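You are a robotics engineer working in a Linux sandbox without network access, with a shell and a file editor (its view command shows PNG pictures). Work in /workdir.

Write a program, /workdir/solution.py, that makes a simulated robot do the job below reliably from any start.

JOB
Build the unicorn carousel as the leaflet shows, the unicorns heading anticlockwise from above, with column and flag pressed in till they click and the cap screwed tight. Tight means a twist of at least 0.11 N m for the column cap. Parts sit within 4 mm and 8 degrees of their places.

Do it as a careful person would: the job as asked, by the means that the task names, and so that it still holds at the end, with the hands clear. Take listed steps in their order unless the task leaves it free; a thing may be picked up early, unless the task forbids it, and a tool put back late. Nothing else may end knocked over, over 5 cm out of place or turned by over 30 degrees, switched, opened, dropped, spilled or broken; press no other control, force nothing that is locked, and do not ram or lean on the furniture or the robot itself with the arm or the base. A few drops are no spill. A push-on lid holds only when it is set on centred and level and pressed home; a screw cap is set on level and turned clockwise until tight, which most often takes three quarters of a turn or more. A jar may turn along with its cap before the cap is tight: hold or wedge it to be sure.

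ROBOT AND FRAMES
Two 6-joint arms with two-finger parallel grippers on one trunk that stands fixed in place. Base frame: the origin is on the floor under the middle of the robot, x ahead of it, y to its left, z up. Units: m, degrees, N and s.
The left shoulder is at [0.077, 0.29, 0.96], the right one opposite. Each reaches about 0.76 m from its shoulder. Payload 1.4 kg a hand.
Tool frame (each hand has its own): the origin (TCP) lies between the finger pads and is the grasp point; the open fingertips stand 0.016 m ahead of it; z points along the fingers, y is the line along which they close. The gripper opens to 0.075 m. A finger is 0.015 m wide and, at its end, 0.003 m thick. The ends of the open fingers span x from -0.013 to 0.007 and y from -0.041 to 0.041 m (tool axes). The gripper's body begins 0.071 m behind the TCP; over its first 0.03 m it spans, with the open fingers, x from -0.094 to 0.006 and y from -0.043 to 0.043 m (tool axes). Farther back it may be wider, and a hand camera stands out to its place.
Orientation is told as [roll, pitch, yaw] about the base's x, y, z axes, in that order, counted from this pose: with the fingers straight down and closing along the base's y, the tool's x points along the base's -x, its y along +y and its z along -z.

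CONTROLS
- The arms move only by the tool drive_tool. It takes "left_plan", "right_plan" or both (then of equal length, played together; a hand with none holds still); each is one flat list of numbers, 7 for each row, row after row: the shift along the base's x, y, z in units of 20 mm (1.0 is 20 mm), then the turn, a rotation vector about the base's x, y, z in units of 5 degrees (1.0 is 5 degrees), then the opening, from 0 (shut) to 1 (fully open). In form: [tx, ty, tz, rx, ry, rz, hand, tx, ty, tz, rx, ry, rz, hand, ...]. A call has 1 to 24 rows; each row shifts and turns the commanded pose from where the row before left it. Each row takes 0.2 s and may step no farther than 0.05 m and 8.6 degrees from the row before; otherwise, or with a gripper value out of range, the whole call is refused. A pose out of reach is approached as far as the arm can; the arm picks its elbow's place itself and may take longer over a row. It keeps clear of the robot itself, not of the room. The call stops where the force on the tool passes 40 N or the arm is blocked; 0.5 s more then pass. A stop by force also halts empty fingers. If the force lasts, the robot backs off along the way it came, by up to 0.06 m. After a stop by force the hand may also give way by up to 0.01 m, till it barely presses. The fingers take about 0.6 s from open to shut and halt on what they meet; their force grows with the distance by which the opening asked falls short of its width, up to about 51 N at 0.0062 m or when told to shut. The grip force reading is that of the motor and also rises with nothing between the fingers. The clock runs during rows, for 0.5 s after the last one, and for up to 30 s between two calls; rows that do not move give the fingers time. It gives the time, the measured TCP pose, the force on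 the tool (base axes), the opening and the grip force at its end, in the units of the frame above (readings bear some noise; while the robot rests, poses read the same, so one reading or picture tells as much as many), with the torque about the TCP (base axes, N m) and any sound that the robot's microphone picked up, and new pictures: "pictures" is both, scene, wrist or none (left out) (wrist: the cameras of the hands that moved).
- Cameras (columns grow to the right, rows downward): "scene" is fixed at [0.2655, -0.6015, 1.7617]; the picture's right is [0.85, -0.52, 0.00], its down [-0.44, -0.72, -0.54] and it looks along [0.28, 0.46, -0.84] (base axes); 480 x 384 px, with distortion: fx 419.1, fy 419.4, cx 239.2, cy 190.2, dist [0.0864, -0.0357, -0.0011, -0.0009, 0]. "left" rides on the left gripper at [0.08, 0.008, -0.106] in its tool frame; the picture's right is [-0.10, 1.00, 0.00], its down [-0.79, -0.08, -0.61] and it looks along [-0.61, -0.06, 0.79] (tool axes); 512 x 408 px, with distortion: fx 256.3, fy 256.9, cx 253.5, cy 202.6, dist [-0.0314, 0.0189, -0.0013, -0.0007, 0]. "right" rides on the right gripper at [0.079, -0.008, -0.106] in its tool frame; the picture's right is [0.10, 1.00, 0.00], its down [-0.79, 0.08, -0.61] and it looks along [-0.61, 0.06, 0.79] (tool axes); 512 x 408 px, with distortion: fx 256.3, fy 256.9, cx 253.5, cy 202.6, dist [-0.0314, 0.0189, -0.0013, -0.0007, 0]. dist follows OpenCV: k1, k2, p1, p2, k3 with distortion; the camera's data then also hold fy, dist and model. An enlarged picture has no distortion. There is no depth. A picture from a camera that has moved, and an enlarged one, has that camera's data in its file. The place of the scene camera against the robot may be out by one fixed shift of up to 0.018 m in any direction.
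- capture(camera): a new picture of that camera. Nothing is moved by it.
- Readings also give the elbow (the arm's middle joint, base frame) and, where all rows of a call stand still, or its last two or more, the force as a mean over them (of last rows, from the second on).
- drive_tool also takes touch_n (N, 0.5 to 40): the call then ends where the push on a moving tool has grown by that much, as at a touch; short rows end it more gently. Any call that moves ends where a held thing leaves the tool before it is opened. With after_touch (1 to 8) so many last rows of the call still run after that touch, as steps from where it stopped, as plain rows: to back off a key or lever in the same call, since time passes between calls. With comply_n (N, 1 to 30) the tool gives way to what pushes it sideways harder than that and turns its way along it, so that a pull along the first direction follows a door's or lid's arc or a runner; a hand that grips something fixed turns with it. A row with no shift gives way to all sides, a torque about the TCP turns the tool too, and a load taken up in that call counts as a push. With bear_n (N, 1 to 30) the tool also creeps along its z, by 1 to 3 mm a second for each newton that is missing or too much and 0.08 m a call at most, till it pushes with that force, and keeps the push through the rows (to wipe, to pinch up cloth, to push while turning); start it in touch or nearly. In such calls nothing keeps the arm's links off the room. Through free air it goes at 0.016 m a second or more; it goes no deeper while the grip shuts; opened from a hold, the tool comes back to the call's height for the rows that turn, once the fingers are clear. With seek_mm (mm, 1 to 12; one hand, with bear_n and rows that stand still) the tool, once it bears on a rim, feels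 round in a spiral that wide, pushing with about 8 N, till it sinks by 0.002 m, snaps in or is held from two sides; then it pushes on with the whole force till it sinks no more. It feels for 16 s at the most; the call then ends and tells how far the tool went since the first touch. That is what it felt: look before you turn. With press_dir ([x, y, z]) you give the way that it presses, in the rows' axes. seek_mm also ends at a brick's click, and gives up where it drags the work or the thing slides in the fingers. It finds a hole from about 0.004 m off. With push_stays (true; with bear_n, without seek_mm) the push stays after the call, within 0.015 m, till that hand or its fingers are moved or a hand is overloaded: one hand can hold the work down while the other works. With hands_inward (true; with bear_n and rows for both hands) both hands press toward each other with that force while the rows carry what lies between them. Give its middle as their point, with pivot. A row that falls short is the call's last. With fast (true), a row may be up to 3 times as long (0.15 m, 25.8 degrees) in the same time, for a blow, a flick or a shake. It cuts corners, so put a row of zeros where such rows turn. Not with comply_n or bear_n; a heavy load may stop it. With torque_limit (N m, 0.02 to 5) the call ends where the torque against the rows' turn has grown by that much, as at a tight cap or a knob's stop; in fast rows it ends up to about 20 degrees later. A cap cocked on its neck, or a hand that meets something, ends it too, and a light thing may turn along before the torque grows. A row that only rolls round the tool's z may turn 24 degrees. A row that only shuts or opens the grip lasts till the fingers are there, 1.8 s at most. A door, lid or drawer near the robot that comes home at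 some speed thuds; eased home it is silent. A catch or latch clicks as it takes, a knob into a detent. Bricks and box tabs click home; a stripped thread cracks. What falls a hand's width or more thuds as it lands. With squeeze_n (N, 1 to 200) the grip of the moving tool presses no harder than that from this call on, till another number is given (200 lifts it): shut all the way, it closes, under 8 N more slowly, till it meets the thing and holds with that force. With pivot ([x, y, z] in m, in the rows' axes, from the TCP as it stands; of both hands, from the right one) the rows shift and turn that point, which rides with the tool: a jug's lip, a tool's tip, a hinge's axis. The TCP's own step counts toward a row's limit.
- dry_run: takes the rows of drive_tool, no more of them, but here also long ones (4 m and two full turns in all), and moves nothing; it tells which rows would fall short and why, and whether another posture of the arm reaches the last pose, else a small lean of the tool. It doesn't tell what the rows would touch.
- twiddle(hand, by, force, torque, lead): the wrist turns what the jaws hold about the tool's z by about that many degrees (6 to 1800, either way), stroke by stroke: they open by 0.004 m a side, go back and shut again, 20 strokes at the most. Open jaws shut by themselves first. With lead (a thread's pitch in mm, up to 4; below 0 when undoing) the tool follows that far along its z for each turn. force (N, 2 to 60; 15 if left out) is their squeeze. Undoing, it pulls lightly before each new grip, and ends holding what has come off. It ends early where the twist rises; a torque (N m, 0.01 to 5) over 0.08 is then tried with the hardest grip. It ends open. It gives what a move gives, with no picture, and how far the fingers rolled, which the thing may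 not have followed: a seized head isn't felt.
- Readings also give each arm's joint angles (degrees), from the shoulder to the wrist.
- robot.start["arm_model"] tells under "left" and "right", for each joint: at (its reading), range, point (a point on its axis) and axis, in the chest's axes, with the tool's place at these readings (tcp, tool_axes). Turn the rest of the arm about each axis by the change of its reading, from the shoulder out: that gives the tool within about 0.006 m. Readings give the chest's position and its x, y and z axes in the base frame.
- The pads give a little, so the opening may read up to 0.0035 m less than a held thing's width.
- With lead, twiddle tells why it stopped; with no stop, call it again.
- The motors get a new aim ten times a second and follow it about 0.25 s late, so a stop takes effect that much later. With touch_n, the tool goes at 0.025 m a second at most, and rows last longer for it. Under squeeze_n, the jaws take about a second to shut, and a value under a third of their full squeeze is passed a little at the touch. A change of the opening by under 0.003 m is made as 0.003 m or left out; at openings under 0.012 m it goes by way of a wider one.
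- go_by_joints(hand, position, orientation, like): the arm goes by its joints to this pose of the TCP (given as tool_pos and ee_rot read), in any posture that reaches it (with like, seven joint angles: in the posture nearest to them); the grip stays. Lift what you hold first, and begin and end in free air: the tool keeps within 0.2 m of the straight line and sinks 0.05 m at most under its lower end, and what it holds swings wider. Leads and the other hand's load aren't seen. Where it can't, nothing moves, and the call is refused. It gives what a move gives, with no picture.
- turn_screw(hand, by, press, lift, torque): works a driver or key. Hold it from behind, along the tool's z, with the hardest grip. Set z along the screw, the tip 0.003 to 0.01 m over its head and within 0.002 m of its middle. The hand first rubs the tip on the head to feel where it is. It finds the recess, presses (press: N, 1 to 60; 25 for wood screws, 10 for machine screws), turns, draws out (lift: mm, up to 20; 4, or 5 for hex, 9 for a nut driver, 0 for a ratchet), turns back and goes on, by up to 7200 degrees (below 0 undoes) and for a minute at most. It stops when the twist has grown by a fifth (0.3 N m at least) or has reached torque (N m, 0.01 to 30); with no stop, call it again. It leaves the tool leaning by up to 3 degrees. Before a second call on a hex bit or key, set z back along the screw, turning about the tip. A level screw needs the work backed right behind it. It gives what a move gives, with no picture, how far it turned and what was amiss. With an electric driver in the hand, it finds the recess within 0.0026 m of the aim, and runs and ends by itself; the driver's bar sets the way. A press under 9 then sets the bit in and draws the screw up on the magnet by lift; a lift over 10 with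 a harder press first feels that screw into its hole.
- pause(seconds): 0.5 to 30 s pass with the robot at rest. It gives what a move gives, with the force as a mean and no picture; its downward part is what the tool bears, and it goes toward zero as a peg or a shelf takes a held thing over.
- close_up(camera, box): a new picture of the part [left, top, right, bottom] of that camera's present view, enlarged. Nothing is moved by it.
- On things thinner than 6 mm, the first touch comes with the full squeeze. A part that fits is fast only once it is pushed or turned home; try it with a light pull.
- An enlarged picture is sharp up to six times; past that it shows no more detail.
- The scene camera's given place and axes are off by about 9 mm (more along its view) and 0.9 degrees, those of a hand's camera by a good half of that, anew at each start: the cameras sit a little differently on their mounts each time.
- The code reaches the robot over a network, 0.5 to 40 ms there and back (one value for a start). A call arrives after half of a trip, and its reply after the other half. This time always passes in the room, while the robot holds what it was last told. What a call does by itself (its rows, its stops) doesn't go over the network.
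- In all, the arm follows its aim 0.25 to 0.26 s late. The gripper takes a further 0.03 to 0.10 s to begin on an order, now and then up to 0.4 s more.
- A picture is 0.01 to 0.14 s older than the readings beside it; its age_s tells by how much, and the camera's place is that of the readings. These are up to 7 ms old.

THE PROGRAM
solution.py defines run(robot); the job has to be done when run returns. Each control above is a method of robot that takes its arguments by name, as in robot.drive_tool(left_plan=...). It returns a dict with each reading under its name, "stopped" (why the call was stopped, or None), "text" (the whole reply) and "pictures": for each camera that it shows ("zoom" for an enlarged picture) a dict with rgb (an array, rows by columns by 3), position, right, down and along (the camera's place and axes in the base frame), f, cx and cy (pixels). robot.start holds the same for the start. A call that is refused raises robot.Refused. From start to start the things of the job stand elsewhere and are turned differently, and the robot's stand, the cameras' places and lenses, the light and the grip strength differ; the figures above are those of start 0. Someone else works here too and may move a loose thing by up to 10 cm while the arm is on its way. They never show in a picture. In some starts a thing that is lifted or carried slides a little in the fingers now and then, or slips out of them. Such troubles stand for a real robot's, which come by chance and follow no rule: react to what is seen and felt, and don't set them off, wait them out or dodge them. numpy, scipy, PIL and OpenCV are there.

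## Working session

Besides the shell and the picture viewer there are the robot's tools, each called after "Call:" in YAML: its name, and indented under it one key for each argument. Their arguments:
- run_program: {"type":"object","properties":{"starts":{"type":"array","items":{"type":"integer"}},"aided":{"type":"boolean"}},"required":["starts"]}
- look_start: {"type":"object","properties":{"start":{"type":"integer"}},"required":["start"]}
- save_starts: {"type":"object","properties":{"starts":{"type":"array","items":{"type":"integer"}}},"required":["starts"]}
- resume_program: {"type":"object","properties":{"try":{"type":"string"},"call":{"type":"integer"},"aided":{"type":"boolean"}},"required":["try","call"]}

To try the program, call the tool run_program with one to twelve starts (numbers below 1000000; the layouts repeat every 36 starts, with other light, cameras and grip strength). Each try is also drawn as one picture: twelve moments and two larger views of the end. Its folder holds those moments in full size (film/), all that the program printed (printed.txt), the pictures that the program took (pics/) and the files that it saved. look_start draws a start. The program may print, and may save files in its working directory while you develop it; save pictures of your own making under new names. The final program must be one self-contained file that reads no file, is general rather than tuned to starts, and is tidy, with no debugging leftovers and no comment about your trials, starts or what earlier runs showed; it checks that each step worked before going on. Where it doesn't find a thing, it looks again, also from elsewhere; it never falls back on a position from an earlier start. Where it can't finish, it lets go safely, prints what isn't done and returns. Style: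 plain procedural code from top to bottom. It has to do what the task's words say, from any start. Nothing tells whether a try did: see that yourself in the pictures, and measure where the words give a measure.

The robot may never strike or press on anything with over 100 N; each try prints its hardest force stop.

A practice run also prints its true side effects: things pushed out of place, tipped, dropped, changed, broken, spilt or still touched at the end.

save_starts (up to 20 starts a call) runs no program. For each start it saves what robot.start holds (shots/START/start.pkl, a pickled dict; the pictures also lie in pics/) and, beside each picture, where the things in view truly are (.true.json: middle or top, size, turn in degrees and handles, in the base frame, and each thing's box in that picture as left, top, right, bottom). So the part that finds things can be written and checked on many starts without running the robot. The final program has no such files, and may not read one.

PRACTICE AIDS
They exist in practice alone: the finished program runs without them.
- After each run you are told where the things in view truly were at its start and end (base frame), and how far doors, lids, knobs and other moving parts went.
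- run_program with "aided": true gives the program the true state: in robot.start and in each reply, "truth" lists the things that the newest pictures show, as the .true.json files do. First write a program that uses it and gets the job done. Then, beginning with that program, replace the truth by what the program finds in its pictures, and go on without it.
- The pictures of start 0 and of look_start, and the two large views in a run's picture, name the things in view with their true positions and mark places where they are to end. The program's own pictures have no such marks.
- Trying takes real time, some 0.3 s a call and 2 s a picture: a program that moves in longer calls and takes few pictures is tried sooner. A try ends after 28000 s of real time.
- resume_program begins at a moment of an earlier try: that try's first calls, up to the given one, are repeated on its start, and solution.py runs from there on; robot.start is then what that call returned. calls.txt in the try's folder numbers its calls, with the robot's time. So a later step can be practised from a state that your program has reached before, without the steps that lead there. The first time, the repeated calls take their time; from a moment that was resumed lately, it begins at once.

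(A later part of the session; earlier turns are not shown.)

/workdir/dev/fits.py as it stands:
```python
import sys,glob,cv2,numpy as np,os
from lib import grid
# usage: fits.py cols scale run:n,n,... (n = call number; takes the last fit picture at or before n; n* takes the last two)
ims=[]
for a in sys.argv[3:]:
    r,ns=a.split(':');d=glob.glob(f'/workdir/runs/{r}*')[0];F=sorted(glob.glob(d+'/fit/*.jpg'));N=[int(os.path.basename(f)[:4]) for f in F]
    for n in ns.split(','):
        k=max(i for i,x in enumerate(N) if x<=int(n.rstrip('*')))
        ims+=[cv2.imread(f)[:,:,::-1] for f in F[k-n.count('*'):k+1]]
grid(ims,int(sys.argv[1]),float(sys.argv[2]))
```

```bash
cd /workdir; ./lg 058_start3 'axle\|gap\|recognise\|look' 160 | sed -n '/^\[618/,/^\[660/p' | cut -c1-150; ./py fits.py 3 0.9 058_start3:620,627,631,637,640,643
```

```text
[618|1221] watch seen 1.00 1.00 across 0.91 [ 21.1 235.6 117.1]
[618|1221] right [ 13.49  28.5   92.04  57.44 -40.27  94.57]
[620|1221]   poles 0.77[ 0.3 -0. ] 0.86[ 0.1 -0. ] 0.81[-0.1  0.1] 0.80[-0.1 -0.2]
[620|1221] aim 0 [  0.2  -1.8 -14.8][-0.72 -0.17 -0.  ]
[625|1233]   settled [ 0.   0.  -0.6][-0.    0.02 -0.08]
[627|1233]   poles 0.75[0.4 0.2] 0.83[-0.   0.1] 0.72[-1.5  2.2] 0.79[-0.2 -0.3]
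[627|1233] aim 1 [0.5 5.5 0.4][-0.11  0.05 -0.  ]
[629|1239]   settled [-0.3 -0.6  0.2][-0.24  0.42 -0.04]
[631|1239]   poles 0.78[0.4 0.1] 0.83[0.1 0. ] 0.86[ 0.4 -0.6] 0.82[-0.2 -0.2]
[631|1239] aim 2 [-0.8 -7.6 -0.5][-0.25  0.45 -0.  ]
[635|1248]   settled [ 0.5 -0.5  0.1][ 0.05  0.37 -0.45]
[637|1248]   poles 0.77[0.4 0.2] 0.83[0.  0.1] 0.76[-1.2  1.8] 0.86[-0.2 -0.3]
[637|1248] aim 3 [0.9 5.6 0.7][ 0.09  0.51 -0.  ]
[638|1251]   settled [-0.5  0.1  0.6][0.08 0.24 0.84]
[640|1251]   poles 0.75[0.4 0.1] 0.83[0.1 0.1] 0.71[-2.4  3.3] 0.80[-0.2 -0.2]
[640|1251] aim 4 [-0.1  3.8 -0.3][-0.02  0.26  0.  ]
[641|1255]   settled [-0.4  0.3 -0.4][-0.02  0.05  0.4 ]
[643|1255]   poles 0.74[0.4 0.1] 0.86[0.1 0.1] 0.84[-0.  0.] 0.81[-0.2 -0.2]
[644|1258] plunge -2.5 [ 0.08  0.72  0.01 -0.16  0.    0.02] [-2.5  -0.5   1.6   0.04  0.03  0.01]
[646|1258]   poles 0.75[0.4 0. ] 0.85[0.1 0.1] 0.82[ 0.1 -0.3] 0.81[-0.2 -0.1]
[646|1258] engage [ 1.96  8.63 -2.58]
[649|1261]   poles 0.74[0.4 0. ] 0.87[0.1 0.1] 0.78[ 0.1 -0.3] 0.81[-0.2 -0.1]
[649|1261] aim 0 [ 1.6 -8.7 -1.9][ 0.3  -1.45  0.  ]
[652|1268]   settled [ 0.4 -0.  -0.1][ 0.02 -0.16  0.09]
[654|1268]   poles 0.76[0.5 0.2] 0.84[0.  0.1] 0.80[-1.2  1.7] 0.85[-0.2 -0.3]
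[654|1268] aim 1 [0.7 5.7 0.7][ 0.15 -0.12  0.  ]
[656|1273]   settled [-0.4  0.2  0.5][ 0.07 -0.04  0.38]
[658|1273]   poles 0.74[0.4 0.1] 0.84[0.1 0.1] 0.66[-2.2  3. ] 0.84[-0.2 -0.2]
[658|1273] aim 2 [ 0.2  2.9 -0.5][-0.02 -0.06  0.  ]
[662|1283]   settled [ 0.2 -0.2 -1.1][ 0.5  -0.07  0.47]
[664|1283]   poles 0.78[0.4 0.1] 0.85[0.1 0.1] 0.84[ 0.1 -0.2] 0.86[-0.2 -0.2]
[664|1283] aim 3 [-0.5 -8.2 -0.8][ 0.71 -0.12  0.  ]
[669|1294]   settled [-0.5  0.  -0.2][ 0.09  0.11 -0.32]
[671|1294]   poles 0.75[0.4 0.1] 0.83[-0.  0.] 0.74[-0.8  1.2] 0.83[-0.2 -0.3]
[671|1294] aim 4 [-0.   3.5 -0.3][-0.05  0.17 -0.  ]
[672|1298]   settled [ 0.3  0.5 -0.4][-0.   -0.23  0.42]
[674|1298]   poles 0.77[0.4 0.1] 0.84[0.  0.1] 0.74[-1.1  1.6] 0.83[-0.2 -0.2]
[675|1301] plunge -0.4 [ 0.18  0.52  0.01 -0.64  0.    0.1 ] [-0.7  -1.4   1.1  -0.04  0.01  0.04]
[677|1301]   poles 0.76[0.3 0.1] 0.83[0.1 0. ] 0.88[0.  0.5] 0.81[-0.2 -0.2]
[677|1301] engage [ 0.82  3.29 -0.1 ]
[680|1304]   poles 0.78[0.4 0. ] 0.83[0.1 0.1] 0.74[-1.2  1.6] 0.84[-0.2 -0.2]
[680|1304] aim 0 [ 1.2 -0.1 -1.3][-0.11 -0.72  0.  ]
[682|1310]   settled [-0.1  0.2 -1.1][-0.01  0.1  -0.48]
[684|1310]   poles 0.76[0.4 0.1] 0.84[0. 0.] 0.74[-1.3  1.8] 0.84[-0.2 -0.3]
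[684|1310] aim 1 [-0.1  1.1 -1.2][0.28 0.18 0.  ]
[686|1316]   settled [0.2 0.2 0.4][-0.03 -0.23  0.03]
[688|1316]   poles 0.75[0.4 0.1] 0.81[0. 0.] 0.74[-2.8  3.9] 0.83[-0.2 -0.3]
[688|1316] aim 2 [0.5 5.6 0.8][-0.36 -0.28  0.  ]
[693|1327]   settled [ 0.3  0.  -0.1][-0.03 -0.    0.25]
[695|1327]   poles 0.79[0.4 0.1] 0.85[0.1 0.1] 0.85[ 0.2 -0.5] 0.85[-0.2 -0.2]
[695|1327] aim 3 [ -0.7 -11.2  -0.1][ 0.08 -0.06  0.  ]
[697|1332]   settled [0.2 0.3 0.4][ 0.77 -0.38  0.21]
[699|1332]   poles 0.76[0.5 0. ] 0.83[0.1 0.1] 0.78[-0.9  1.2] 0.83[-0.2 -0.2]
[699|1332] aim 4 [0.3 4.8 0.8][ 0.7 -0.2  0. ]
[701|1338]   settled [ 0.6 -0.  -0. ][ 0.37 -0.1  -0.11]
[703|1338]   poles 0.77[0.5 0. ] 0.83[0.  0.1] 0.72[-2.2  3.1] 0.84[-0.2 -0.3]
[704|1341] plunge -1.1 [ 0.    0.48  0.   -0.5   0.    0.  ] [-2.3  -0.2   2.3  -0.08  0.06  0.01]
[706|1341]   poles 0.75[0.5 0.2] 0.82[-0.   0.1] 0.69[-2.9  3.6] 0.82[-0.2 -0.4]
[706|1341] engage [-0.8  -5.42 -0.19]
[709|1344]   poles 0.76[0.4 0. ] 0.82[0.1 0.1] 0.79[-1.   1.4] 0.80[-0.2 -0.3]
[709|1344] aim 0 [ 1.5  0.1 -1.4][ 0.36 -0.86  0.  ]
[712|1351]   settled [ 0.4  0.5 -0.6][ 0.5  -0.04 -0.5 ]
[714|1351]   poles 0.78[0.4 0.1] 0.83[0.  0.1] 0.77[-1.2  1.7] 0.80[-0.2 -0.3]
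[714|1351] aim 1 [-0.1  0.8 -1. ][0.08 0.13 0.  ]
[715|1355] plunge -1.1 [ 0.    0.7   0.   -0.59 -0.06  0.  ] [-2.4   0.1   2.8  -0.07 -0.01  0.05]
[717|1355]   poles 0.75[0.3 0.3] 0.85[-0.  0.] 0.71[-3.6  3.7] 0.80[-0.1 -0.4]
[717|1355] engage [ 0.44 -5.8   0.24]
[720|1358]   poles 0.77[0.4 0.1] 0.85[0. 0.] 0.71[-2.1  3.2] 0.80[-0.2 -0.4]
[720|1358] MISHAP the long straw does not go on
[726|1375]   poles 0.75[ 0.1 -0.2] 0.78[0.  0.2] 0.81[0.1 0.2] 0.82[-0.2 -0.3]
[731|1398] watch seen 1.00 0.95 across 0.92 [ 77.7 271.9 130.8]
[731|1398] right [ 13.73  29.53  90.87  58.48 -38.94  94.28]
[733|1398]   poles 0.70[0.3 0. ] 0.84[-0.  0.] 0.80[-0.   0.2] 0.85[-0.2 -0.3]
[733|1398] aim 0 [-0.5 -0.5 -9.6][ 0.74 -0.38  0.  ]
[735|1404]   settled [ 0.4  0.2 -0.5][ 0.84 -0.29  0.41]
[737|1404]   poles 0.74[0.3 0.1] 0.81[-0.1  0. ] 0.81[-0.8  2.2] 0.87[-0.2 -0.3]
[737|1404] aim 1 [1.7 4.7 0.6][ 0.62 -0.36  0.  ]
[739|1409]   settled [-0.  -0.5 -0.3][ 0.1   0.2  -0.03]
[741|1409]   poles 0.70[0.3 0. ] 0.84[0.  0.1] 0.85[ 0.1 -0. ] 0.87[-0.2 -0.2]
[741|1409] aim 2 [-1.3 -5.3 -0.9][0.15 0.23 0.  ]
[744|1416]   settled [ 0.1 -0.3  0.2][ 0.57  0.   -0.22]
[746|1416]   poles 0.70[0.3 0.1] 0.81[-0.   0.1] 0.78[-1.   2.1] 0.84[-0.1 -0.3]
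[746|1416] aim 3 [1.2 4.8 0.7][ 0.67 -0.02  0.  ]
[749|1424]   settled [0.1 0.4 0.6][ 0.38 -0.01  0.43]
[751|1424]   poles 0.73[0.4 0.1] 0.81[-0.   0.1] 0.68[-1.7  4.2] 0.88[-0.2 -0.3]
[751|1424] aim 4 [1.9 4.6 0.5][ 0.24 -0.    0.  ]
[756|1436]   settled [0.9 0.1 0.4][ 0.42 -0.14  1.11]
[758|1436]   poles 0.74[0.3 0. ] 0.85[-0.   0.1] 0.83[ 0.9 -2. ] 0.85[-0.2 -0.2]
[759|1440] plunge -2.9 [ 0.    0.72  0.   -0.37  0.    0.  ] [-1.1  -0.6   0.8  -0.01  0.04 -0.02]
[761|1440]   poles 0.77[0.3 0. ] 0.83[-0.  0.] 0.85[ 0.8 -1.7] 0.87[-0.1 -0.2]
[761|1440] engage [ 5.52 12.96 -2.39]
[764|1442]   poles 0.70[0.3 0.1] 0.85[0.  0.1] 0.77[ 0.1 -0.2] 0.85[-0.2 -0.2]
[764|1442] aim 0 [ 0.7 -8.9 -0. ][ 0.8  -1.23 -0.  ]
[767|1450]   settled [-0.5 -0.6  0.5][ 0.02  0.19 -0.1 ]
[769|1450]   poles 0.71[0.3 0.1] 0.81[-0.1  0. ] 0.75[-1.   2.6] 0.86[-0.1 -0.3]
[769|1450] aim 1 [1.1 4.8 0.9][-1.1   0.36 -0.01]
[774|1461]   settled [-0.3  0.1  0.8][-1.14  0.14  0.76]
[776|1461]   poles 0.70[0.2 0.1] 0.83[0. 0.] 0.84[ 0.5 -1.1] 0.87[-0.1 -0.2]
[776|1461] aim 2 [-2.1 -7.7  0.3][-0.51 -0.08 -0.  ]
[778|1466]   settled [ 0.3  0.1 -1. ][ 0.24 -0.29  0.18]
[780|1466]   poles 0.73[0.4 0. ] 0.83[0. 0.] 0.79[-0.2  0.6] 0.85[-0.2 -0.2]
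[780|1466] aim 3 [ 1.3  4.2 -0.7][ 0.62 -0.27  0.  ]
[781|1470]   settled [ 0.1  0.3 -0.9][ 0.51 -0.03  0.18]
[783|1470]   poles 0.70[0.3 0.2] 0.82[-0.1  0.1] 0.71[-0.9  2.2] 0.89[-0.1 -0.3]
[783|1470] aim 4 [ 0.7  4.2 -0.4][ 0.66 -0.06  0.  ]
[785|1475]   settled [-0.1 -0.1 -0.1][ 0.67  0.6  -0.34]
[787|1475]   poles 0.73[0.3 0. ] 0.82[0.  0.1] 0.86[ 1.1 -2.3] 0.89[-0.2 -0.2]
[788|1479] plunge -2.6 [ 0.    0.75  0.   -0.02  0.01 -0.  ] [-3.7  -1.2   1.9  -0.05  0.04 -0.06]
[790|1479]   spin found 2 [305. 305. 277. 145.]
[790|1479]   poles 0.72[0.2 0.5] 0.85[-0.4  0. ] 0.82[-2.2 -0.8] 0.85[-0.3 -0.8]
[790|1479] engage [ 2.16  6.19 -0.52]
[793|1482]   poles 0.74[0.2 0.1] 0.82[-0.   0.1] 0.73[-1.9  4.3] 0.87[-0.1 -0.2]
[793|1482] aim 0 [5.8 5.1 1.6][ 0.79 -1.12 -0.  ]
[796|1488]   settled [0.4 0.1 1. ][ 0.03 -0.33  0.54]
[798|1488]   poles 0.71[0.3 0. ] 0.83[-0.  0.] 0.83[ 0.  -0.1] 0.86[-0.2 -0.2]
[798|1488] aim 1 [-2.2 -9.4  1.2][-0.12 -0.36  0.  ]
[799|1491]   settled [ 0.5 -0.5 -0.6][-0.02 -0.46  0.01]
[801|1491]   poles 0.70[0.3 0.2] 0.83[-0.1  0.1] 0.78[-0.8  2. ] 0.87[-0.1 -0.2]
[801|1491] aim 2 [2.  4.7 0.2][ 0.39 -0.79  0.  ]
[803|1497]   settled [-0.1 -0.1  0.9][ 0.48 -0.21  0.18]
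[805|1497]   poles 0.70[0.3 0.1] 0.84[-0. -0.] 0.84[ 1.1 -2.5] 0.85[-0.1 -0.2]
[805|1497] aim 3 [ -3.1 -10.4  -0.1][ 0.63 -0.16  0.  ]
[811|1510]   settled [0.6 0.3 1.1][ 0.79 -0.09  0.18]
[813|1510]   poles 0.74[0.3 0.1] 0.81[-0.   0.1] 0.80[-0.2  0. ] 0.85[-0.2 -0.2]
[813|1510] aim 4 [2.1 6.1 1.6][0.75 0.04 0.  ]
[815|1516]   settled [-0.5 -0.4  0.2][-0.21  0.2   0.11]
[817|1516]   poles 0.72[0.3 0.2] 0.82[-0.1  0. ] 0.68[-1.2  2.4] 0.88[-0.1 -0.3]
[818|1519] plunge -4.0 [ 0.    0.78  0.   -0.01  0.11  0.02] [-2.3   0.3   0.9   0.07  0.04  0.05]
[820|1519]   poles 0.72[0.3 0. ] 0.82[-0.  0.] 0.63[-1.8  4.7] 0.86[-0.2 -0.2]
[820|1519] engage [-4.2  -9.78 -2.95]
[823|1522]   poles 0.70[0.2 0.1] 0.85[-0.1  0. ] 0.81[-1.  -1.3] 0.86[-0.1 -0.2]
[823|1522] aim 0 [-0.  -0.1  0.5][ 0.49 -1.54 -0.  ]
[824|1525]   settled [ 0.5 -0.   0.4][ 0.28 -0.07 -1.72]
[826|1525]   poles 0.75[0.3 0.2] 0.84[-0.1  0.1] 0.70[-1.8  0.8] 0.86[-0.2 -0.2]
[826|1525] aim 1 [1.5 3.7 0.4][-0.99  0.3  -0.01]
[831|1537]   settled [-0.4  0.1  0.7][-0.8   0.09  0.9 ]
[833|1537]   poles 0.69[0.3 0.1] 0.83[-0.   0.1] 0.65[-2.4  2.1] 0.87[-0.2 -0.2]
[833|1537] aim 2 [0.7 3.2 0.5][-0.35 -0.14 -0.  ]
[837|1547]   settled [0.2 0.2 0.3][-0.41 -0.06  0.15]
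[839|1547]   poles 0.73[0.3 0. ] 0.84[-0.  0.] 0.84[-0.3 -3. ] 0.88[-0.2 -0.2]
[839|1547] aim 3 [ -3.2 -10.4   0.4][ 0.21 -0.17  0.  ]
[840|1550]   settled [ 0.6 -0.5  0.1][ 0.26 -0.61 -0.33]
[842|1550]   poles 0.72[0.2 0.1] 0.82[-0.   0.2] 0.83[-1.4 -0.9] 0.87[-0.2 -0.1]
[842|1550] aim 4 [ 2.1  2.8 -0.3][-0.8  -0.64  0.  ]
[843|1553]   settled [ 0.2  0.6 -0.9][-0.76  0.13  0.07]
[845|1553]   poles 0.73[0.3 0. ] 0.83[0.  0.1] 0.81[-1.  -1.3] 0.87[-0.2 -0.1]
[846|1557] plunge -6.1 [ 0.14  1.42  0.   -0.15  0.15  0.  ] [-3.7  -1.2   0.    0.05 -0.02  0.07]
[848|1557]   poles 0.75[0.4 0.2] 0.79[-0.   0.1] 0.80[-2.   0.2] 0.87[-0.2 -0.2]
[848|1557] engage [-1.73 -3.78 -6.68]
[851|1560]   poles 0.73[0.3 0.2] 0.83[-0.   0.2] 0.87[-2.4 -0.5] 0.89[-0.2 -0.1]
[851|1560] MISHAP the long straw does not go on
[865|1601]   poles 0.76[-0.  0.] 0.47[0.6 3.1] 0.84[-2.1 -1.9] 0.74[-0.1 -0. ]
[870|1616] choose long straw 0.9 0.0
[870|1616] plan long straw right 1.1
[873|1623] take long straw right share 0.81 colours 0.94 [1.4 0.7 0.1][0.76 0.3  0.01]
[878|1634]   width 10.6 11.2 [ 1.7  0.9 -0.4][-0.27 -0.46 -0.02]
[883|1650] watch seen 1.00 0.93 across 1.00 [-17.2 227.5 143.3]
[883|1650] right [32.92 21.48 88.25 49.1   2.6   7.99]
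[885|1650]   poles 0.78[ 0.1 -0.2] 0.88[-0.1 -0.1] 0.87[-2.  -2.1] 0.85[0.1 0. ]
[885|1650] aim 0 [-9.5  0.2 -8.3][ 0.33 -0.07  0.  ]
[889|1660]   settled [ 0.2  0.4 -0.3][ 0.7  -0.69  0.36]
[891|1660]   poles 0.81[0.3 0.1] 0.84[-0.2  0.2] 0.93[-1.9 -2.1] 0.85[-0.  -0.1]
[891|1660] aim 1 [ 0.5  0.2 -0.2][ 0.69 -0.76  0.01]
[892|1664] plunge -4.1 [ 0.    0.94  0.    0.36 -0.    0.29] [-4.   -3.1  -0.5   0.03 -0.03  0.03]
[894|1664]   poles 0.80[0.3 0.1] 0.86[-0.2  0.2] 0.92[-2.4 -3.2] 0.83[ 0.  -0.1]
[894|1664] engage [ 0.05 -0.42 -4.27]
[895|1668] lower 0.0 3.0 [2.6 0.9 3.4][ 0.02 -0.4   0.05] [-0.3   0.6   2.8  -0.03  0.09 -0.03]
[897|1668]   poles 0.67[-1.1 -0.3] 0.86[ 0.  -0.1] 0.76[0.9 1. ] 0.85[0.2 0.1]
[897|1668] thread [0.77 1.96 2.67]
[901|1674]   poles 0.74[0.1 0. ] 0.86[ 0.1 -0.2] 0.73[0.4 0.1] 0.85[0.3 0.2]
[901|1674] thread [0.93 0.57 2.04]
[905|1679]   poles 0.78[ 0.2 -0.1] 0.88[ 0.1 -0.2] 0.87[0.1 0. ] 0.84[ 0.2 -0. ]
[905|1679] ON share 0.77 colours 0.68 of 0.85 [ 0.7 -0.7  0.2][-0.04 -0.22 -2.94]
[905|1679] saved w11
[905|1679] saved s07
[905|1679] choose white unicorn 0.9 0.0
[905|1679] PUT white unicorn real 1046
[905|1679] plan white unicorn left 0.9
[910|1694] take white unicorn left share 0.66 colours 0.95 [-0.6  0.5  2.1][-0.3  -0.66 -0.29]
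[913|1702]   width 11.6 14.7 [ 0.2  0.4 -0. ][-0.27  0.07 -0.19]
[916|1714] watch seen 1.00 1.00 across 0.85 [  33.7 -237.   109.3]
[916|1714] left [-37.87  27.4   85.26  67.96  19.09 -88.27]
[918|1714]   poles 0.88[-0.4 -0.2] 0.69[-0.1 -0.4] 0.82[-0.2  0.5] 0.47[-4.6 -2.9]
[918|1714] aim 0 [  1.6   0.2 -24.1][ 1.83 -0.24  0.1 ]
[919|1717]   settled [ 0.1 -0.6 -1.2][-0.16  0.31 -0.24]
[921|1717]   spin found -4 [334. 326. 324. 153.]
[921|1717]   poles 0.90[-0.4 -0.2] 0.65[ 0.3 -0.9] 0.83[-0.1  0.4] 0.51[-4.8 -3.2]
[921|1717] aim 1 [-0.1  0.9 -0.9][-0.45  0.5  -0.12]
[922|1721]   settled [ 0.1 -0.4 -0.4][-0.58  0.85  0.75]
[924|1721]   spin found 3 [338. 334. 314. 138.]
[924|1721]   poles 0.88[-0.5 -0.3] 0.58[-3.4  2.5] 0.81[-0.2  0.4] 0.50[-4.9 -3.2]
[924|1721] aim 2 [  1.6 -10.6  -0.7][-0.38  0.71  0.71]
[928|1730]   settled [-0.2  0.2 -1.2][ 0.17  0.18 -1.03]
[930|1730]   spin found 3 [355. 351. 336. 104.]
[930|1730]   poles 0.89[-0.2 -0.1] 0.42[0.6 4.4] 0.84[-0.2  0.4] 0.73[-2.  -1.4]
[930|1730] aim 3 [-8.   3.4 -1.8][-0.02  0.38 -1.6 ]
[933|1738]   settled [0.  0.3 0.5][0.24 0.31 0.27]
[935|1738]   spin found -2 [341. 336. 304. 143.]
[935|1738]   poles 0.87[-0.7 -2.6] 0.57[-0.2 -0.3] 0.83[-0.1  0.3] 0.73[-1.9  1.5]
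[935|1738] aim 4 [7.1 6.7 1.3][ 0.25 -0.12  0.69]
[939|1747]   settled [ 0.5 -0.   0.6][-0.26  0.14 -0.22]
[941|1747]   spin found 3 [364. 363. 331.  98.]
[941|1747]   poles 0.90[-0.8 -2.5] 0.57[-4.3  3.5] 0.81[-0.1  0.4] 0.51[-3.6  0.3]
[942|1750] plunge -3.7 [ 0.02  0.67  0.1  -0.06 -0.    0.  ] [-1.2   0.2   1.9   0.01 -0.05  0.  ]
[944|1750]   spin found 2 [353. 350. 322.  97.]
[944|1750]   poles 0.90[-0.7 -2.6] 0.62[-0.4 -0.2] 0.84[-0.2  0.4] 0.53[-3.6  0.4]
[944|1750] engage [-0.77 -1.3  -3.11]
[945|1754] lower 0.0 -1.7 [-1.9  0.6 -1.7][0.08 0.43 0.06] [ 0.2  -1.2   2.1   0.08  0.01  0.05]
[947|1754]   poles 0.86[-1.  -2.6] 0.60[1.  0.3] 0.83[-0.   0.3] 0.54[-4.8 -0.4]
[947|1754] thread [ 0.91 -1.98 -0.83]
[951|1760]   spin found 2 [359. 355. 346. 131.]
[951|1760]   poles 0.88[-1.  -2.7] 0.71[-0.1 -0.7] 0.85[0.  0.3] 0.61[-5.7 -1. ]
[951|1760] thread [-0.79  0.31 -2.06]
[955|1765]   spin found -3 [361. 359. 329. 123.]
[955|1765]   poles 0.90[-0.9 -2.6] 0.76[ 0.2 -0.6] 0.80[0.  0.1] 0.37[-2.8  0.7]
[955|1765] ON share 0.66 colours 0.62 of 0.63 [ 0.6  0.8 -0.5][-0.85 -0.15  0.56]
[955|1765] saved w12
[955|1765] choose white unicorn 3.2 85.0
[955|1765] PUT white unicorn real 1120
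[963|1798] stroke right 83.83 25.8 [-0.5  0.4 -0.3][ 0.23 -0.39 -0.42]
[965|1802] plan white unicorn left 1.1
[970|1812] take white unicorn left share 0.71 colours 0.69 [-0.1 -0.1  2. ][-0.63 -0.29 -0.39]
[973|1820]   width 11.6 13.2 [ 2.4  0.6 -0.1][-0.11 -0.56 -0.11]
[977|1835] watch seen 1.00 1.00 across 1.00 [ -46.2 -245.   141.1]
[977|1835] left [-42.51  32.59  71.15  57.5    1.21   2.47]
[979|1835]   spin found -2 [431. 429. 409.  95.]
[979|1835]   poles 0.81[-1.  -2.3] 0.77[0.8 0.8] 0.83[ 0.2 -0. ] 0.85[0.6 2.7]
[979|1835] aim 0 [  5.1  -0.6 -24.5][ 0.   -1.57 -0.24]
[980|1839]   settled [0.6 0.1 0.5][ 0.26 -0.3   0.  ]
[982|1839]   poles 0.77[-0.7 -2.4] 0.87[-0.1 -0.3] 0.82[ 0.3 -0.1] 0.91[0.6 2.6]
[982|1839] aim 1 [0.9 0.9 1.7][ 0.42 -0.33  0.34]
[985|1847]   settled [-0.1  0.4 -1.2][0.4  0.31 1.5 ]
[987|1847]   poles 0.82[-0.8 -2.3] 0.88[-0.2 -0.4] 0.83[ 0.3 -0.1] 0.87[0.7 2.5]
[987|1847] aim 2 [-0.5 -0.5 -2.1][-0.13  0.28  1.63]
[990|1854]   settled [-0.4  0.5  0.5][0.2  0.15 0.74]
[992|1854]   spin found 2 [415. 405. 383. 159.]
[992|1854]   poles 0.77[-0.8 -2.2] 0.78[0.3 0.3] 0.82[ 0.5 -0.1] 0.90[0.7 2.4]
[992|1854] aim 3 [-0.4  0.7  0.7][0.31 0.17 0.76]
[993|1858] plunge -1.8 [ 0.    0.43  0.07 -0.22 -0.    0.  ] [-0.5   1.3   1.6   0.11  0.    0.03]
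[995|1858]   spin found -3 [408. 397. 377. 152.]
[995|1858]   poles 0.73[-0.8 -2.3] 0.76[0.4 0.4] 0.81[ 0.5 -0.2] 0.87[0.6 2.5]
[995|1858] engage [-0.63  0.53 -1.51]
[996|1861] plunge -4.0 [ 0.    0.31  0.04 -0.03  0.   -0.02] [-1.6   2.3   1.9   0.07 -0.01  0.01]
[998|1861]   spin found 3 [420. 420. 378. 138.]
[998|1861]   poles 0.73[-0.7 -2.5] 0.88[-0.  -0.2] 0.82[ 0.4 -0.2] 0.87[0.6 2.7]
[998|1861] engage [-0.37  0.66 -3.76]
[999|1865] lower 0.0 -0.9 [-1.5  1.6 -0.9][0.1  0.26 0.28] [ 1.    0.3   2.6   0.07  0.08 -0.06]
[1001|1865]   spin found 3 [425. 422. 389. 130.]
[1001|1865]   poles 0.81[-0.9 -2.4] 0.88[-0. -0.] 0.62[-0.2  0.9] 0.87[0.5 2.8]
[1001|1865] thread [ 2.56 -0.46 -1.02]
[1005|1871]   spin found -2 [420. 416. 374. 160.]
[1005|1871]   poles 0.80[-0.9 -2.5] 0.88[-0.  -0.2] 0.64[0.  0.8] 0.83[0.2 3.3]
[1005|1871] thread [ 1.67 -0.13 -1.82]
[1008|1874]   spin found -3 [403. 399. 372. 143.]
[1008|1874]   poles 0.81[-1.  -2.3] 0.77[0.4 0.5] 0.65[0.2 0.3] 0.81[0.3 3.1]
[1008|1874] thread [ 0.49 -0.35 -1.66]
[1012|1880]   poles 0.83[-0.8 -2.6] 0.89[ 0.  -0.2] 0.87[0.2 0.2] 0.86[0.6 2.7]
[1012|1880] ON share 0.76 colours 0.71 of 0.62 [-1.  -0.5 -0.7][-1.1   0.36  2.52]
[1012|1880] saved w13
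[1012|1880] choose purple unicorn 1.3 0.0
[1012|1880] PUT purple unicorn real 1218
[1012|1880] plan purple unicorn left 1.3
[1017|1895] take purple unicorn left share 0.68 colours 0.77 [-1.3 -0.2  2. ][-0.57 -0.12  0.09]
[1021|1904]   width 11.6 12.4 [-1.   0.5  0.4][-0.23  0.29 -0.12]
[1024|1914] watch seen 1.00 1.00 across 0.78 [ -28.2 -202.1  116.9]
[1024|1914] left [-37.43  30.66  78.83  73.09  14.08 -81.02]
[1026|1914]   spin found 3 [302. 302. 285.  72.]
[1026|1914]   poles 0.84[-0.9 -2.5] 0.81[-0.4 -0.4] 0.62[0.4 0. ] 0.76[0.1 3.3]
[1026|1914] aim 0 [ -6.2  -4.8 -24.3][0.14 0.46 1.  ]
[1030|1924]   settled [ 0.4 -0.3  0.2][-0.45 -0.25 -1.36]
[1032|1924]   poles 0.83[-0.9 -2.3] 0.82[-0.2 -0.3] 0.53[-0.9  0.8] 0.80[0.6 2.6]
[1032|1924] aim 1 [-0.7  0.3  1.1][-0.33 -0.14 -1.76]
[1033|1927] plunge -1.3 [ 0.    0.38  0.   -0.04 -0.   -0.52] [-1.1   2.3   0.7  -0.01  0.03 -0.02]
[1035|1927]   poles 0.82[-0.8 -2.3] 0.84[-0.2 -0.3] 0.45[-5.1  3.2] 0.80[0.8 2.2]
[1035|1927] engage [ 0.43  1.58 -0.58]
[1036|1930] plunge -1.6 [ 0.    0.13  0.05 -0.    0.01 -0.04] [-0.9   0.4   1.4  -0.02 -0.01 -0.09]
[1038|1930]   poles 0.85[-0.8 -2.4] 0.81[-0.1 -0.2] 0.43[-5.4  3.4] 0.77[0.7 2.3]
[1038|1930] engage [ 0.49  1.15 -1.52]
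[1039|1934] lower 0.0 1.6 [-0.9 -0.1  1.6][ 0.01 -0.42  0.11] [-1.3   0.9   1.3   0.09 -0.01  0.03]
[1041|1934]   poles 0.84[-0.8 -2.3] 0.81[-0.2 -0.3] 0.40[-2.2  1.7] 0.79[1.2 2.1]
[1041|1934] engage [ 0.78  0.29 -5.55]
[1042|1938] lower 0.0 1.0 [-0.8 -1.1  1.1][-0.29 -0.32  0.1 ] [-0.5  -0.6   2.5   0.01  0.08  0.04]
[1044|1938]   spin found -2 [311. 309. 305. 188.]
[1044|1938]   poles 0.85[-0.7 -2.3] 0.82[-0.4 -0.2] 0.27[-2.1  1.3] 0.74[0.  0.9]
[1044|1938] thread [1.06 0.26 1.19]
[1048|1943]   poles 0.85[-0.6 -2.5] 0.85[-0.2 -0.1] 0.81[0.2 0. ] 0.88[0.5 1.4]
[1048|1943] ON share 0.75 colours 0.80 of 0.74 [-1.   0.3 -0.2][-0.37  0.37  0.42]
[1048|1943] saved w14
[1048|1943] choose purple unicorn 3.4 119.0
[1048|1943] PUT purple unicorn real 1272
[1057|1978] stroke right 119.75 25.6 [ 0.3 -0.  -0.4][ 0.35 -0.28 -0.14]
[1059|1982] plan purple unicorn left 1.1
[1064|1992] take purple unicorn left share 0.80 colours 0.70 [-0.1 -0.   1.8][-0.39  0.12 -0.3 ]
[1066|1998]   width 11.8 13.1 [-1.2 -0.2 -0.6][ 0.08  0.01 -0.26]
[1070|2012] watch seen 1.00 1.00 across 0.98 [  26.3 -259.5  174.6]
[1070|2012] left [-43.49  28.24  76.46  60.29  -6.94 -26.94]
[1072|2012]   poles 0.86[-0.5 -2.6] 0.79[ 0.1 -0. ] 0.84[ 0.  -0.2] 0.88[-0.5  1.8]
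[1072|2012] aim 0 [  5.9  -1.3 -30.1][ 1.36 -0.19 -0.62]
[1074|2018]   settled [0.3 0.3 0.6][ 0.29 -0.34 -0.23]
[1076|2018]   poles 0.86[-0.5 -2.5] 0.82[ 0.1 -0. ] 0.87[ 0.  -0.2] 0.90[-0.6  1.7]
[1076|2018] aim 1 [0.9 0.2 1.1][ 0.87 -0.3  -0.16]
[1077|2022]   settled [ 0.5 -0.4  1.1][ 0.73 -0.15 -0.82]
[1079|2022]   poles 0.86[-0.5 -2.5] 0.77[ 0.2 -0.1] 0.88[-0.  -0.2] 0.88[-0.5  1.8]
[1079|2022] aim 2 [ 0.3 -0.1  1.1][ 0.68 -0.09 -0.72]
[1080|2025] plunge -1.3 [ 0.    0.33  0.05 -0.05 -0.1  -0.17] [-0.9   0.6   2.4  -0.08  0.06 -0.04]
[1082|2025]   poles 0.83[-0.4 -2.5] 0.77[0.1 0.1] 0.87[-0.  -0.3] 0.81[-0.2  2.2]
[1082|2025] engage [ 0.5  -0.32 -1.04]
[1083|2028] plunge -3.5 [ 0.    0.32  0.03 -0.05 -0.02 -0.04] [-1.    1.4   1.3  -0.02  0.08 -0.04]
[1085|2028]   spin found -2 [325. 319. 312. 214.]
[1085|2028]   poles 0.85[-0.2 -2.3] 0.75[0.2 0.1] 0.87[ 0.  -0.3] 0.81[-0.2  2.2]
[1085|2028] engage [ 0.58 -0.27 -3.52]
[1086|2032] lower 0.0 -4.1 [-1.  1. -4.][0.34 0.41 0.28] [ 5.2  -5.   -0.7  -0.04  0.1   0.01]
[1088|2032]   spin found -3 [302. 297. 292. 186.]
[1088|2032]   poles 0.66[1.1 0.2] 0.77[ 0.3 -0.4] 0.89[-0.1 -0.2] 0.88[-0.6  1.9]
[1088|2032] thread [ 1.31 -1.15 -5.2 ]
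[1091|2036]   spin found -2 [311. 310. 305. 198.]
[1091|2036]   poles 0.62[ 0.5 -0.2] 0.81[ 0.3 -0.3] 0.87[-0.  -0.2] 0.88[-0.6  1.8]
[1091|2036] thread [-0.14  0.22 -4.94]
[1095|2041]   poles 0.86[-1.2  1.8] 0.79[ 0.1 -0. ] 0.85[ 0.  -0.2] 0.89[-0.6  1.7]
[1095|2041] ON share 0.74 colours 0.90 of 0.76 [-1.8 -0.4 -0.6][ 1.22  0.03 -5.01]
[1095|2041] saved w15
[1095|2041] saved s08
[1095|2041] PUT canopy real 1362
[1095|2041] plan canopy left 0.4
[1100|2057] take canopy left share 0.85 colours 0.44 [1.4 0.1 0.6][-0.17  0.03 -0.  ]
[1103|2064]   width 30.0 1.8 [ 0.8 -1.3  0.4][1.17 0.11 0.95]
[1107|2076] watch seen 1.00 1.00 across 1.00 [-141.8 -270.5   68.7]
[1107|2076] left [-48.8   -2.46 113.62   8.78   2.1   -0.49]
[1109|2076]   poles 0.00[-1.2  1.9] 0.72[-0.6 -1.6] 0.74[0.2 2.2] 0.70[2. 1.]
[1109|2076] aim 0 [  2.    5.7 -57.5][-0.06 -1.02 -0.  ]
[1111|2082]   settled [ 0.2 -0.4  1.1][-0.64 -0.84  0.09]
[1113|2082]   poles 0.00[-1.2  1.9] 0.78[0.1 0.4] 0.67[0.3 1.6] 0.73[2.1 1.2]
[1113|2082] aim 1 [-0.7 -1.6  0.3][ 0.02 -1.16 -0.  ]
[1115|2088]   settled [ 0.1 -0.1 -0.5][-0.58 -0.14  1.88]
[1117|2088]   poles 0.00[-1.2  1.9] 0.80[1.  2.5] 0.61[0.3 2. ] 0.74[2.2 1.2]
[1117|2088] aim 2 [ 0.2 -0.1 -0.6][-0.55 -0.1  -0.  ]
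[1121|2092]   poles 0.00[-1.2  1.9] 0.44[1.1 3. ] 0.41[0.  2.8] 0.68[1.3 1.3]
[1121|2092] ON share 0.81 colours 0.52 of 0.48 [-1.3  2.   0.7][-0.17 -0.16 -0.08]
[1121|2092] saved w16
[1121|2092] saved s09
[1121|2092] PUT cap real 1397
[1121|2092] plan cap left 0.8
[1125|2102] take cap left share 0.89 colours 0.71 [0.2 2.1 0. ][-0.01  0.03  0.  ]
[1128|2109]   width 31.6 6.4 [-2.3 -0.8 -1.6][-0.06  0.79  0.02]
[1131|2120] watch seen 1.00 0.97 across 0.99 [-137.1 -224.9  153.5]
[1131|2120] left [-48.33   6.54 107.01  19.51   2.76   0.94]
[1133|2120] aim 0 [ -1.4   1.4 -13.8][-0.3   0.02 -0.01]
[1138|2130]   settled [-0.2  0.1 -0. ][-0.21 -0.06 -0.04]
[1140|2130] aim 1 [-0.3  0.4  1.2][-0.14  0.16 -0.01]
[1141|2133] plunge -4.9 [ 0.    0.81  0.02 -0.09 -0.    0.  ] [-0.7   2.    1.6   0.05  0.02 -0.02]
[1143|2133] engage [ 0.27 -0.23 -3.76]
[1144|2135] lower 0 -0.3 [-0.1 -0.3 -0.3][ 0.02  0.01 -0.  ] [-0.4   1.1  -0.1  -0.05  0.01  0.01]
[1146|2135] seat 0 [ 0.23 -0.08 -0.25]
[1150|2139] ON share 0.86 colours 0.97 of 0.97 [-0.6 -0.   0.2][-0.25 -0.04  0.86]
[1150|2139] saved w17
[1150|2139] saved s10
[1150|2139] screwing left 3.2 25 60.0
[1164|2175] cap at 155.2 [ -0.    1.5 204.3]
[1215|2237] twists [104 111  82  98 119  94 118 112  79  98  87  47  63 104 105  75 115 109 110 107 116  94  90 103] 43.6
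[1218|2246] cap at 155.4 [ -0.2   3.2 204.4]
[1245|2284] twists [ -3 -33  -2  -4 -23  -5  30   4  46 -29 -14  35  12   9 -10  30 -11  36  -1  -5  20  40  13  13] 31.6
[1249|2293] cap at 154.4 [ -0.3   3.2 203.4]
[1280|2335] twists [ 12  10  41 -14  19  -4 -16 -25 -21  46  -1  49  32  10 -11  14 -16 -18 -31   6 -16  10 -10   7] 31.2
[1284|2345] cap at 153.3 [  0.4   1.8 202.4]
[1316|2389] twists [-32  11 -20  29 -44   2 -22   4  11  16  38  33   4   9  11  10  -3  19  19 -20  17  -8  11  -3] 31.4
[1320|2398] cap at 152.3 [  0.7   1.6 201.3]
[1342|2428] EVENT left ['heard: pop', 'stopped in row 4 (right hand): the held thing left the tool; the commanded pose is now the measured one']
[1342|2428] MISHAP the left arm was stopped
[1354|2458] screwing left 3.4 25 60.0
[1367|2494] cap at 151.5 [  2.9  -1.9 200.7]
[1417|2554] twists [100  82 118  83  91 118  96  90  78  98  90  65  74 110 100 112  75  66 111  98 118  62 114  66] 43.6
[1420|2562] cap at 151.5 [  1.7  -2.  200.6]
[1455|2608] twists [ 15  15  14  19  -1 -22  41  -7   3  -7 -45  18  -7 -20   4   9   5   8 -16 -24 -57  21 -54  25] 31.6
[1459|2617] cap at 151.1 [  1.6  -1.4 200.2]
[1489|2657] twists [-39  22 -46  -6   7 -12 -12  20 -12  22  27 -12 -37 -27  -9 -39  23   6 -50   1 -32   2  -7  13] 31.6
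[1493|2667] cap at 150.8 [  1.3  -1.4 199.9]
[1523|2706] twists [ -4   2 -42  -1  -5 -36 -11 -12  26 -17   9  16  40 -24 -38 -10  12   6  -7   9  38  36  -5   7] 31.2
[1527|2716] cap at 150.5 [  1.9  -0.9 199.6]
[1565|2764] twists [-16  14 -15   0   2  22 -14 -18  11   2  28  25   5 -36 -49 -10 -15  21  48   5  38 -16  -2  -7] 31.2
[1569|2773] cap at 150.2 [  1.4  -1.  199.4]
[1595|2809] twists [ -7  15  11  40 -23 -22  29   7  26 -30  25  37 -26  13  -3 -34   6  -7 -50  13 -19  25  36 -24] 31.6
[1599|2819] cap at 149.9 [  2.2  -1.5 199. ]
[1626|2857] twists [ 25 -33  19 -30  34 -15   4  -2  11 -15  30 -13  16  -2   4 -20  17   9  -7   4  -5  27   0  10] 31.6
[1630|2866] cap at 149.6 [  2.3  -1.1 198.7]
[1656|2902] twists [-38   1  23   1 -15  10 -21  47   9 -13 -20   0 -12  33   2  -4 -43   9  36  13 -26  18   7  -1] 31.2
[1660|2912] cap at 149.7 [  2.9  -1.  198.9]
[1691|2954] twists [ -7   6 -10 -28  -2  25  45 -18  38 -25 -19  -9  -4  16 -31 -26 -12   7   4 -23   8 -41  17   9] 31.2
[1694|2962] EVENT left ['stopped in row 6 (right hand): the held thing left the tool; the commanded pose is now the measured one']
[1694|2962] MISHAP the left arm was stopped
[1704|2987] screwing left 3.4 25 60.0
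[1713|3012] cap at 149.9 [  0.5  -1.2 199.1]
[1764|3075] twists [ 86 119 106  94  93 103  78  91  94  59  58  71  78  89 102  71  94  81 127 107 106  91  82 107] 43.2
[1767|3083] cap at 150.0 [  0.8   0.5 199.1]
[1803|3131] twists [ 14 -65 -12  22   6  -7  23   0  14  37  17  46  -5  24 -43  10  11  20 -87   3 -25 -17  -4 -21] 31.6
[1807|3141] cap at 149.6 [  1.    0.4 198.8]
[1833|3177] twists [-16  24  -1 -58 -12 -50  26  12  -1   4 -13 -25  24 -42  27   9 -57   8  14 -53  21 -10 -13 -28] 31.4
[1837|3187] cap at 149.6 [  1.5  -0.3 198.7]
[1864|3225] twists [ 21  10  13  26  39  41 -22 -33   0 -11  32  20   1  -2 -12   3  35 -22  42 -20 -46  16 -12   8] 31.2
[1868|3235] cap at 149.8 [  1.3  -0.1 198.9]
[1898|3275] twists [ 15 -16 -32  -4  -6   9   7  18 -33  43  -4 -46  19   1  19 -22 -15  18 -37  23 -18  13  12 -22] 31.6
[1902|3285] cap at 149.6 [  1.6  -0.2 198.7]
[1932|3324] twists [ 48  -9   5   9   4  12  14   2  11  25   2 -20 -18   8 -21  37  21 -26 -29  34  20 -11  33 -40] 31.6
[1936|3334] cap at 149.7 [  1.4   0.  198.9]
[1962|3370] twists [-29  -1  29  22 -11 -17   0  34  33  43  26  24 -18  16  22  31  -7  21  -8  12  -5 -13  13  31] 31.2
[1966|3380] cap at 149.7 [  1.5   0.2 198.9]
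[1992|3416] twists [-27  -2 -38 -14  32 -62  36  20  31  23 -37  -9  50  16   7  -5 -23  -5  -3   4  -7  42 -25  -4] 31.4
[1996|3426] cap at 149.7 [  1.6   0.5 198.8]
[2022|3463] twists [-19  -9  25  14  -4   2  -7   4 -15   0  29   5   4  -3   9  21 -17 -33   3   6   7  -9  34  14] 31.6
[2026|3472] cap at 149.7 [  1.8   0.5 198.9]
[2052|3508] twists [  8 -19  18 -22  18   4  -5   6  17  42  44 -25 -34  27 -61   6  14   0 -25  11  27  10 -17   6] 31.2
[2056|3518] cap at 149.7 [  1.7   0.6 198.8]
[2083|3556] twists [-10 -16   9 -27  28  29   3  13 -23  -7  28  -3 -21  -6   4  -5  28  14  22 -21  31 -14   4   1] 31.2
[2090|3574] MISHAP the cap does not get tight
[2099|3599] screwing left 3.4 25 60.0
[2112|3632] cap at 149.6 [  0.7  -0.3 198.8]
[2163|3694] twists [ 83  97  82 101  92  91 112  73  81  75  89  58  84  48  96 111 102  87 104  89  98  80  99  89] 43.6
[2166|3703] cap at 149.8 [  0.2  -0.2 198.9]
[2198|3746] twists [ 18 -23 -11  -5 -23   3  10  46  19  13 -38  33 -74  29  -1   0  17  -7  -4   3  -6  17   1  29] 31.6
[2202|3756] cap at 149.6 [  0.8   0.3 198.8]
[2232|3796] twists [ 25  32  24  -6  47 -35 -12  -7 -11 -23  23  28  26  38 -13  -7  26  37 -12  -9 -19 -22 -20  38] 31.4
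[2236|3806] cap at 149.0 [  1.   -0.1 197.4]
[2288|3872] twists [-35 -11  29  23  21  26  14  19   8  34  43  47  56  26  27  -2   1  24  22  22  10  40  31 -32] 31.2
[2292|3881] cap at 149.0 [ -0.2   4.1 196.8]
[2344|3947] twists [16  5 16 -6 42 24 19 33 44  4 39 32 30 34 35 31 26 45  9 42 37 40 27  3] 30.8
[2348|3957] cap at 149.0 [  2.8   0.5 197.1]
[2386|4005] twists [  2 -15  28  -3 -12  13 -46  21  19  36  24   2  10  20  10  13  -4 -17  17  47  11  -5  24  -5] 31.2
[2390|4015] cap at 149.0 [  2.1   0.6 197. ]
[2434|4071] twists [ 23   7 -26  37 -11 -16  10   9  18  38  15  -3  13  42  38  25  20  37  40  48  38  15  -2 -13] 30.8
[2438|4081] MISHAP the carousel is not as it was
[2446|4105] saved end
```

View /tmp/a.png

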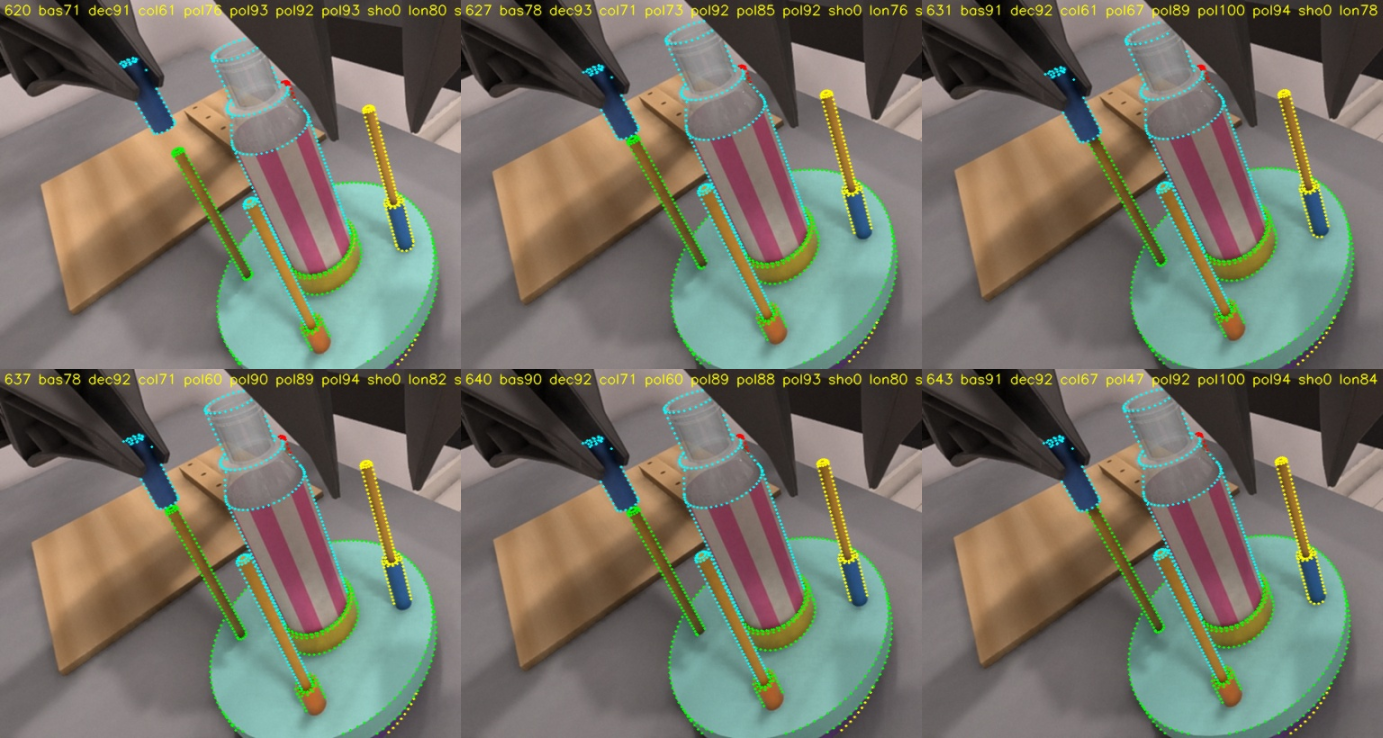

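```bash
cd /workdir; cat > lg <<'EOF'
#!/bin/bash
# lg runprefix [grep -v pattern] [width] [first call] [last call]
cd /workdir; d=$(ls -d runs/${1}* | tail -1); awk -F'[[|]' -v a=${4:-0} -v b=${5:-99999} '$2>=a && $2<=b' $d/log.txt | grep -v "${2:-^$}" | cut -c1-${3:-200}
EOF
python3 - <<'EOF'
import cv2,numpy as np
ims=[]
for n in (620,627,631,637):
    im=cv2.imread(f'/workdir/runs/058_start3/fit/{n:04d}.jpg'); ims.append(cv2.resize(im[100:220,130:250],None,fx=3,fy=3,interpolation=cv2.INTER_CUBIC))
im2=[cv2.resize(cv2.imread(f'/workdir/runs/058_start3/fit/{n-1:04d}.jpg'),(360,287)) for n in (620,627,631,637)]
cv2.imwrite('/tmp/a.png',np.vstack([np.hstack(ims),np.hstack(im2)]))
EOF
```

```text
(no output)
```

View /tmp/a.png

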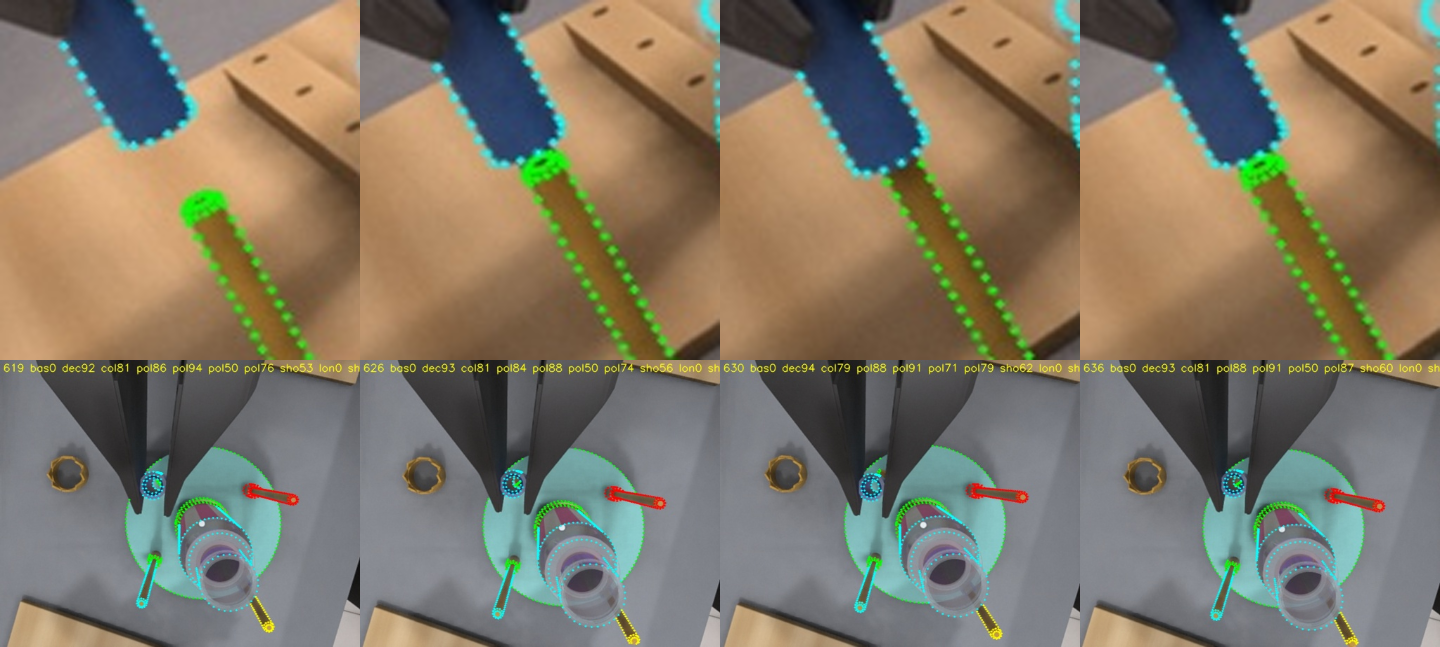

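```bash
cd /workdir; ./py fits.py 3 0.9 058_start3:917,923,929,918,924,930
```

```text
(no output)
```

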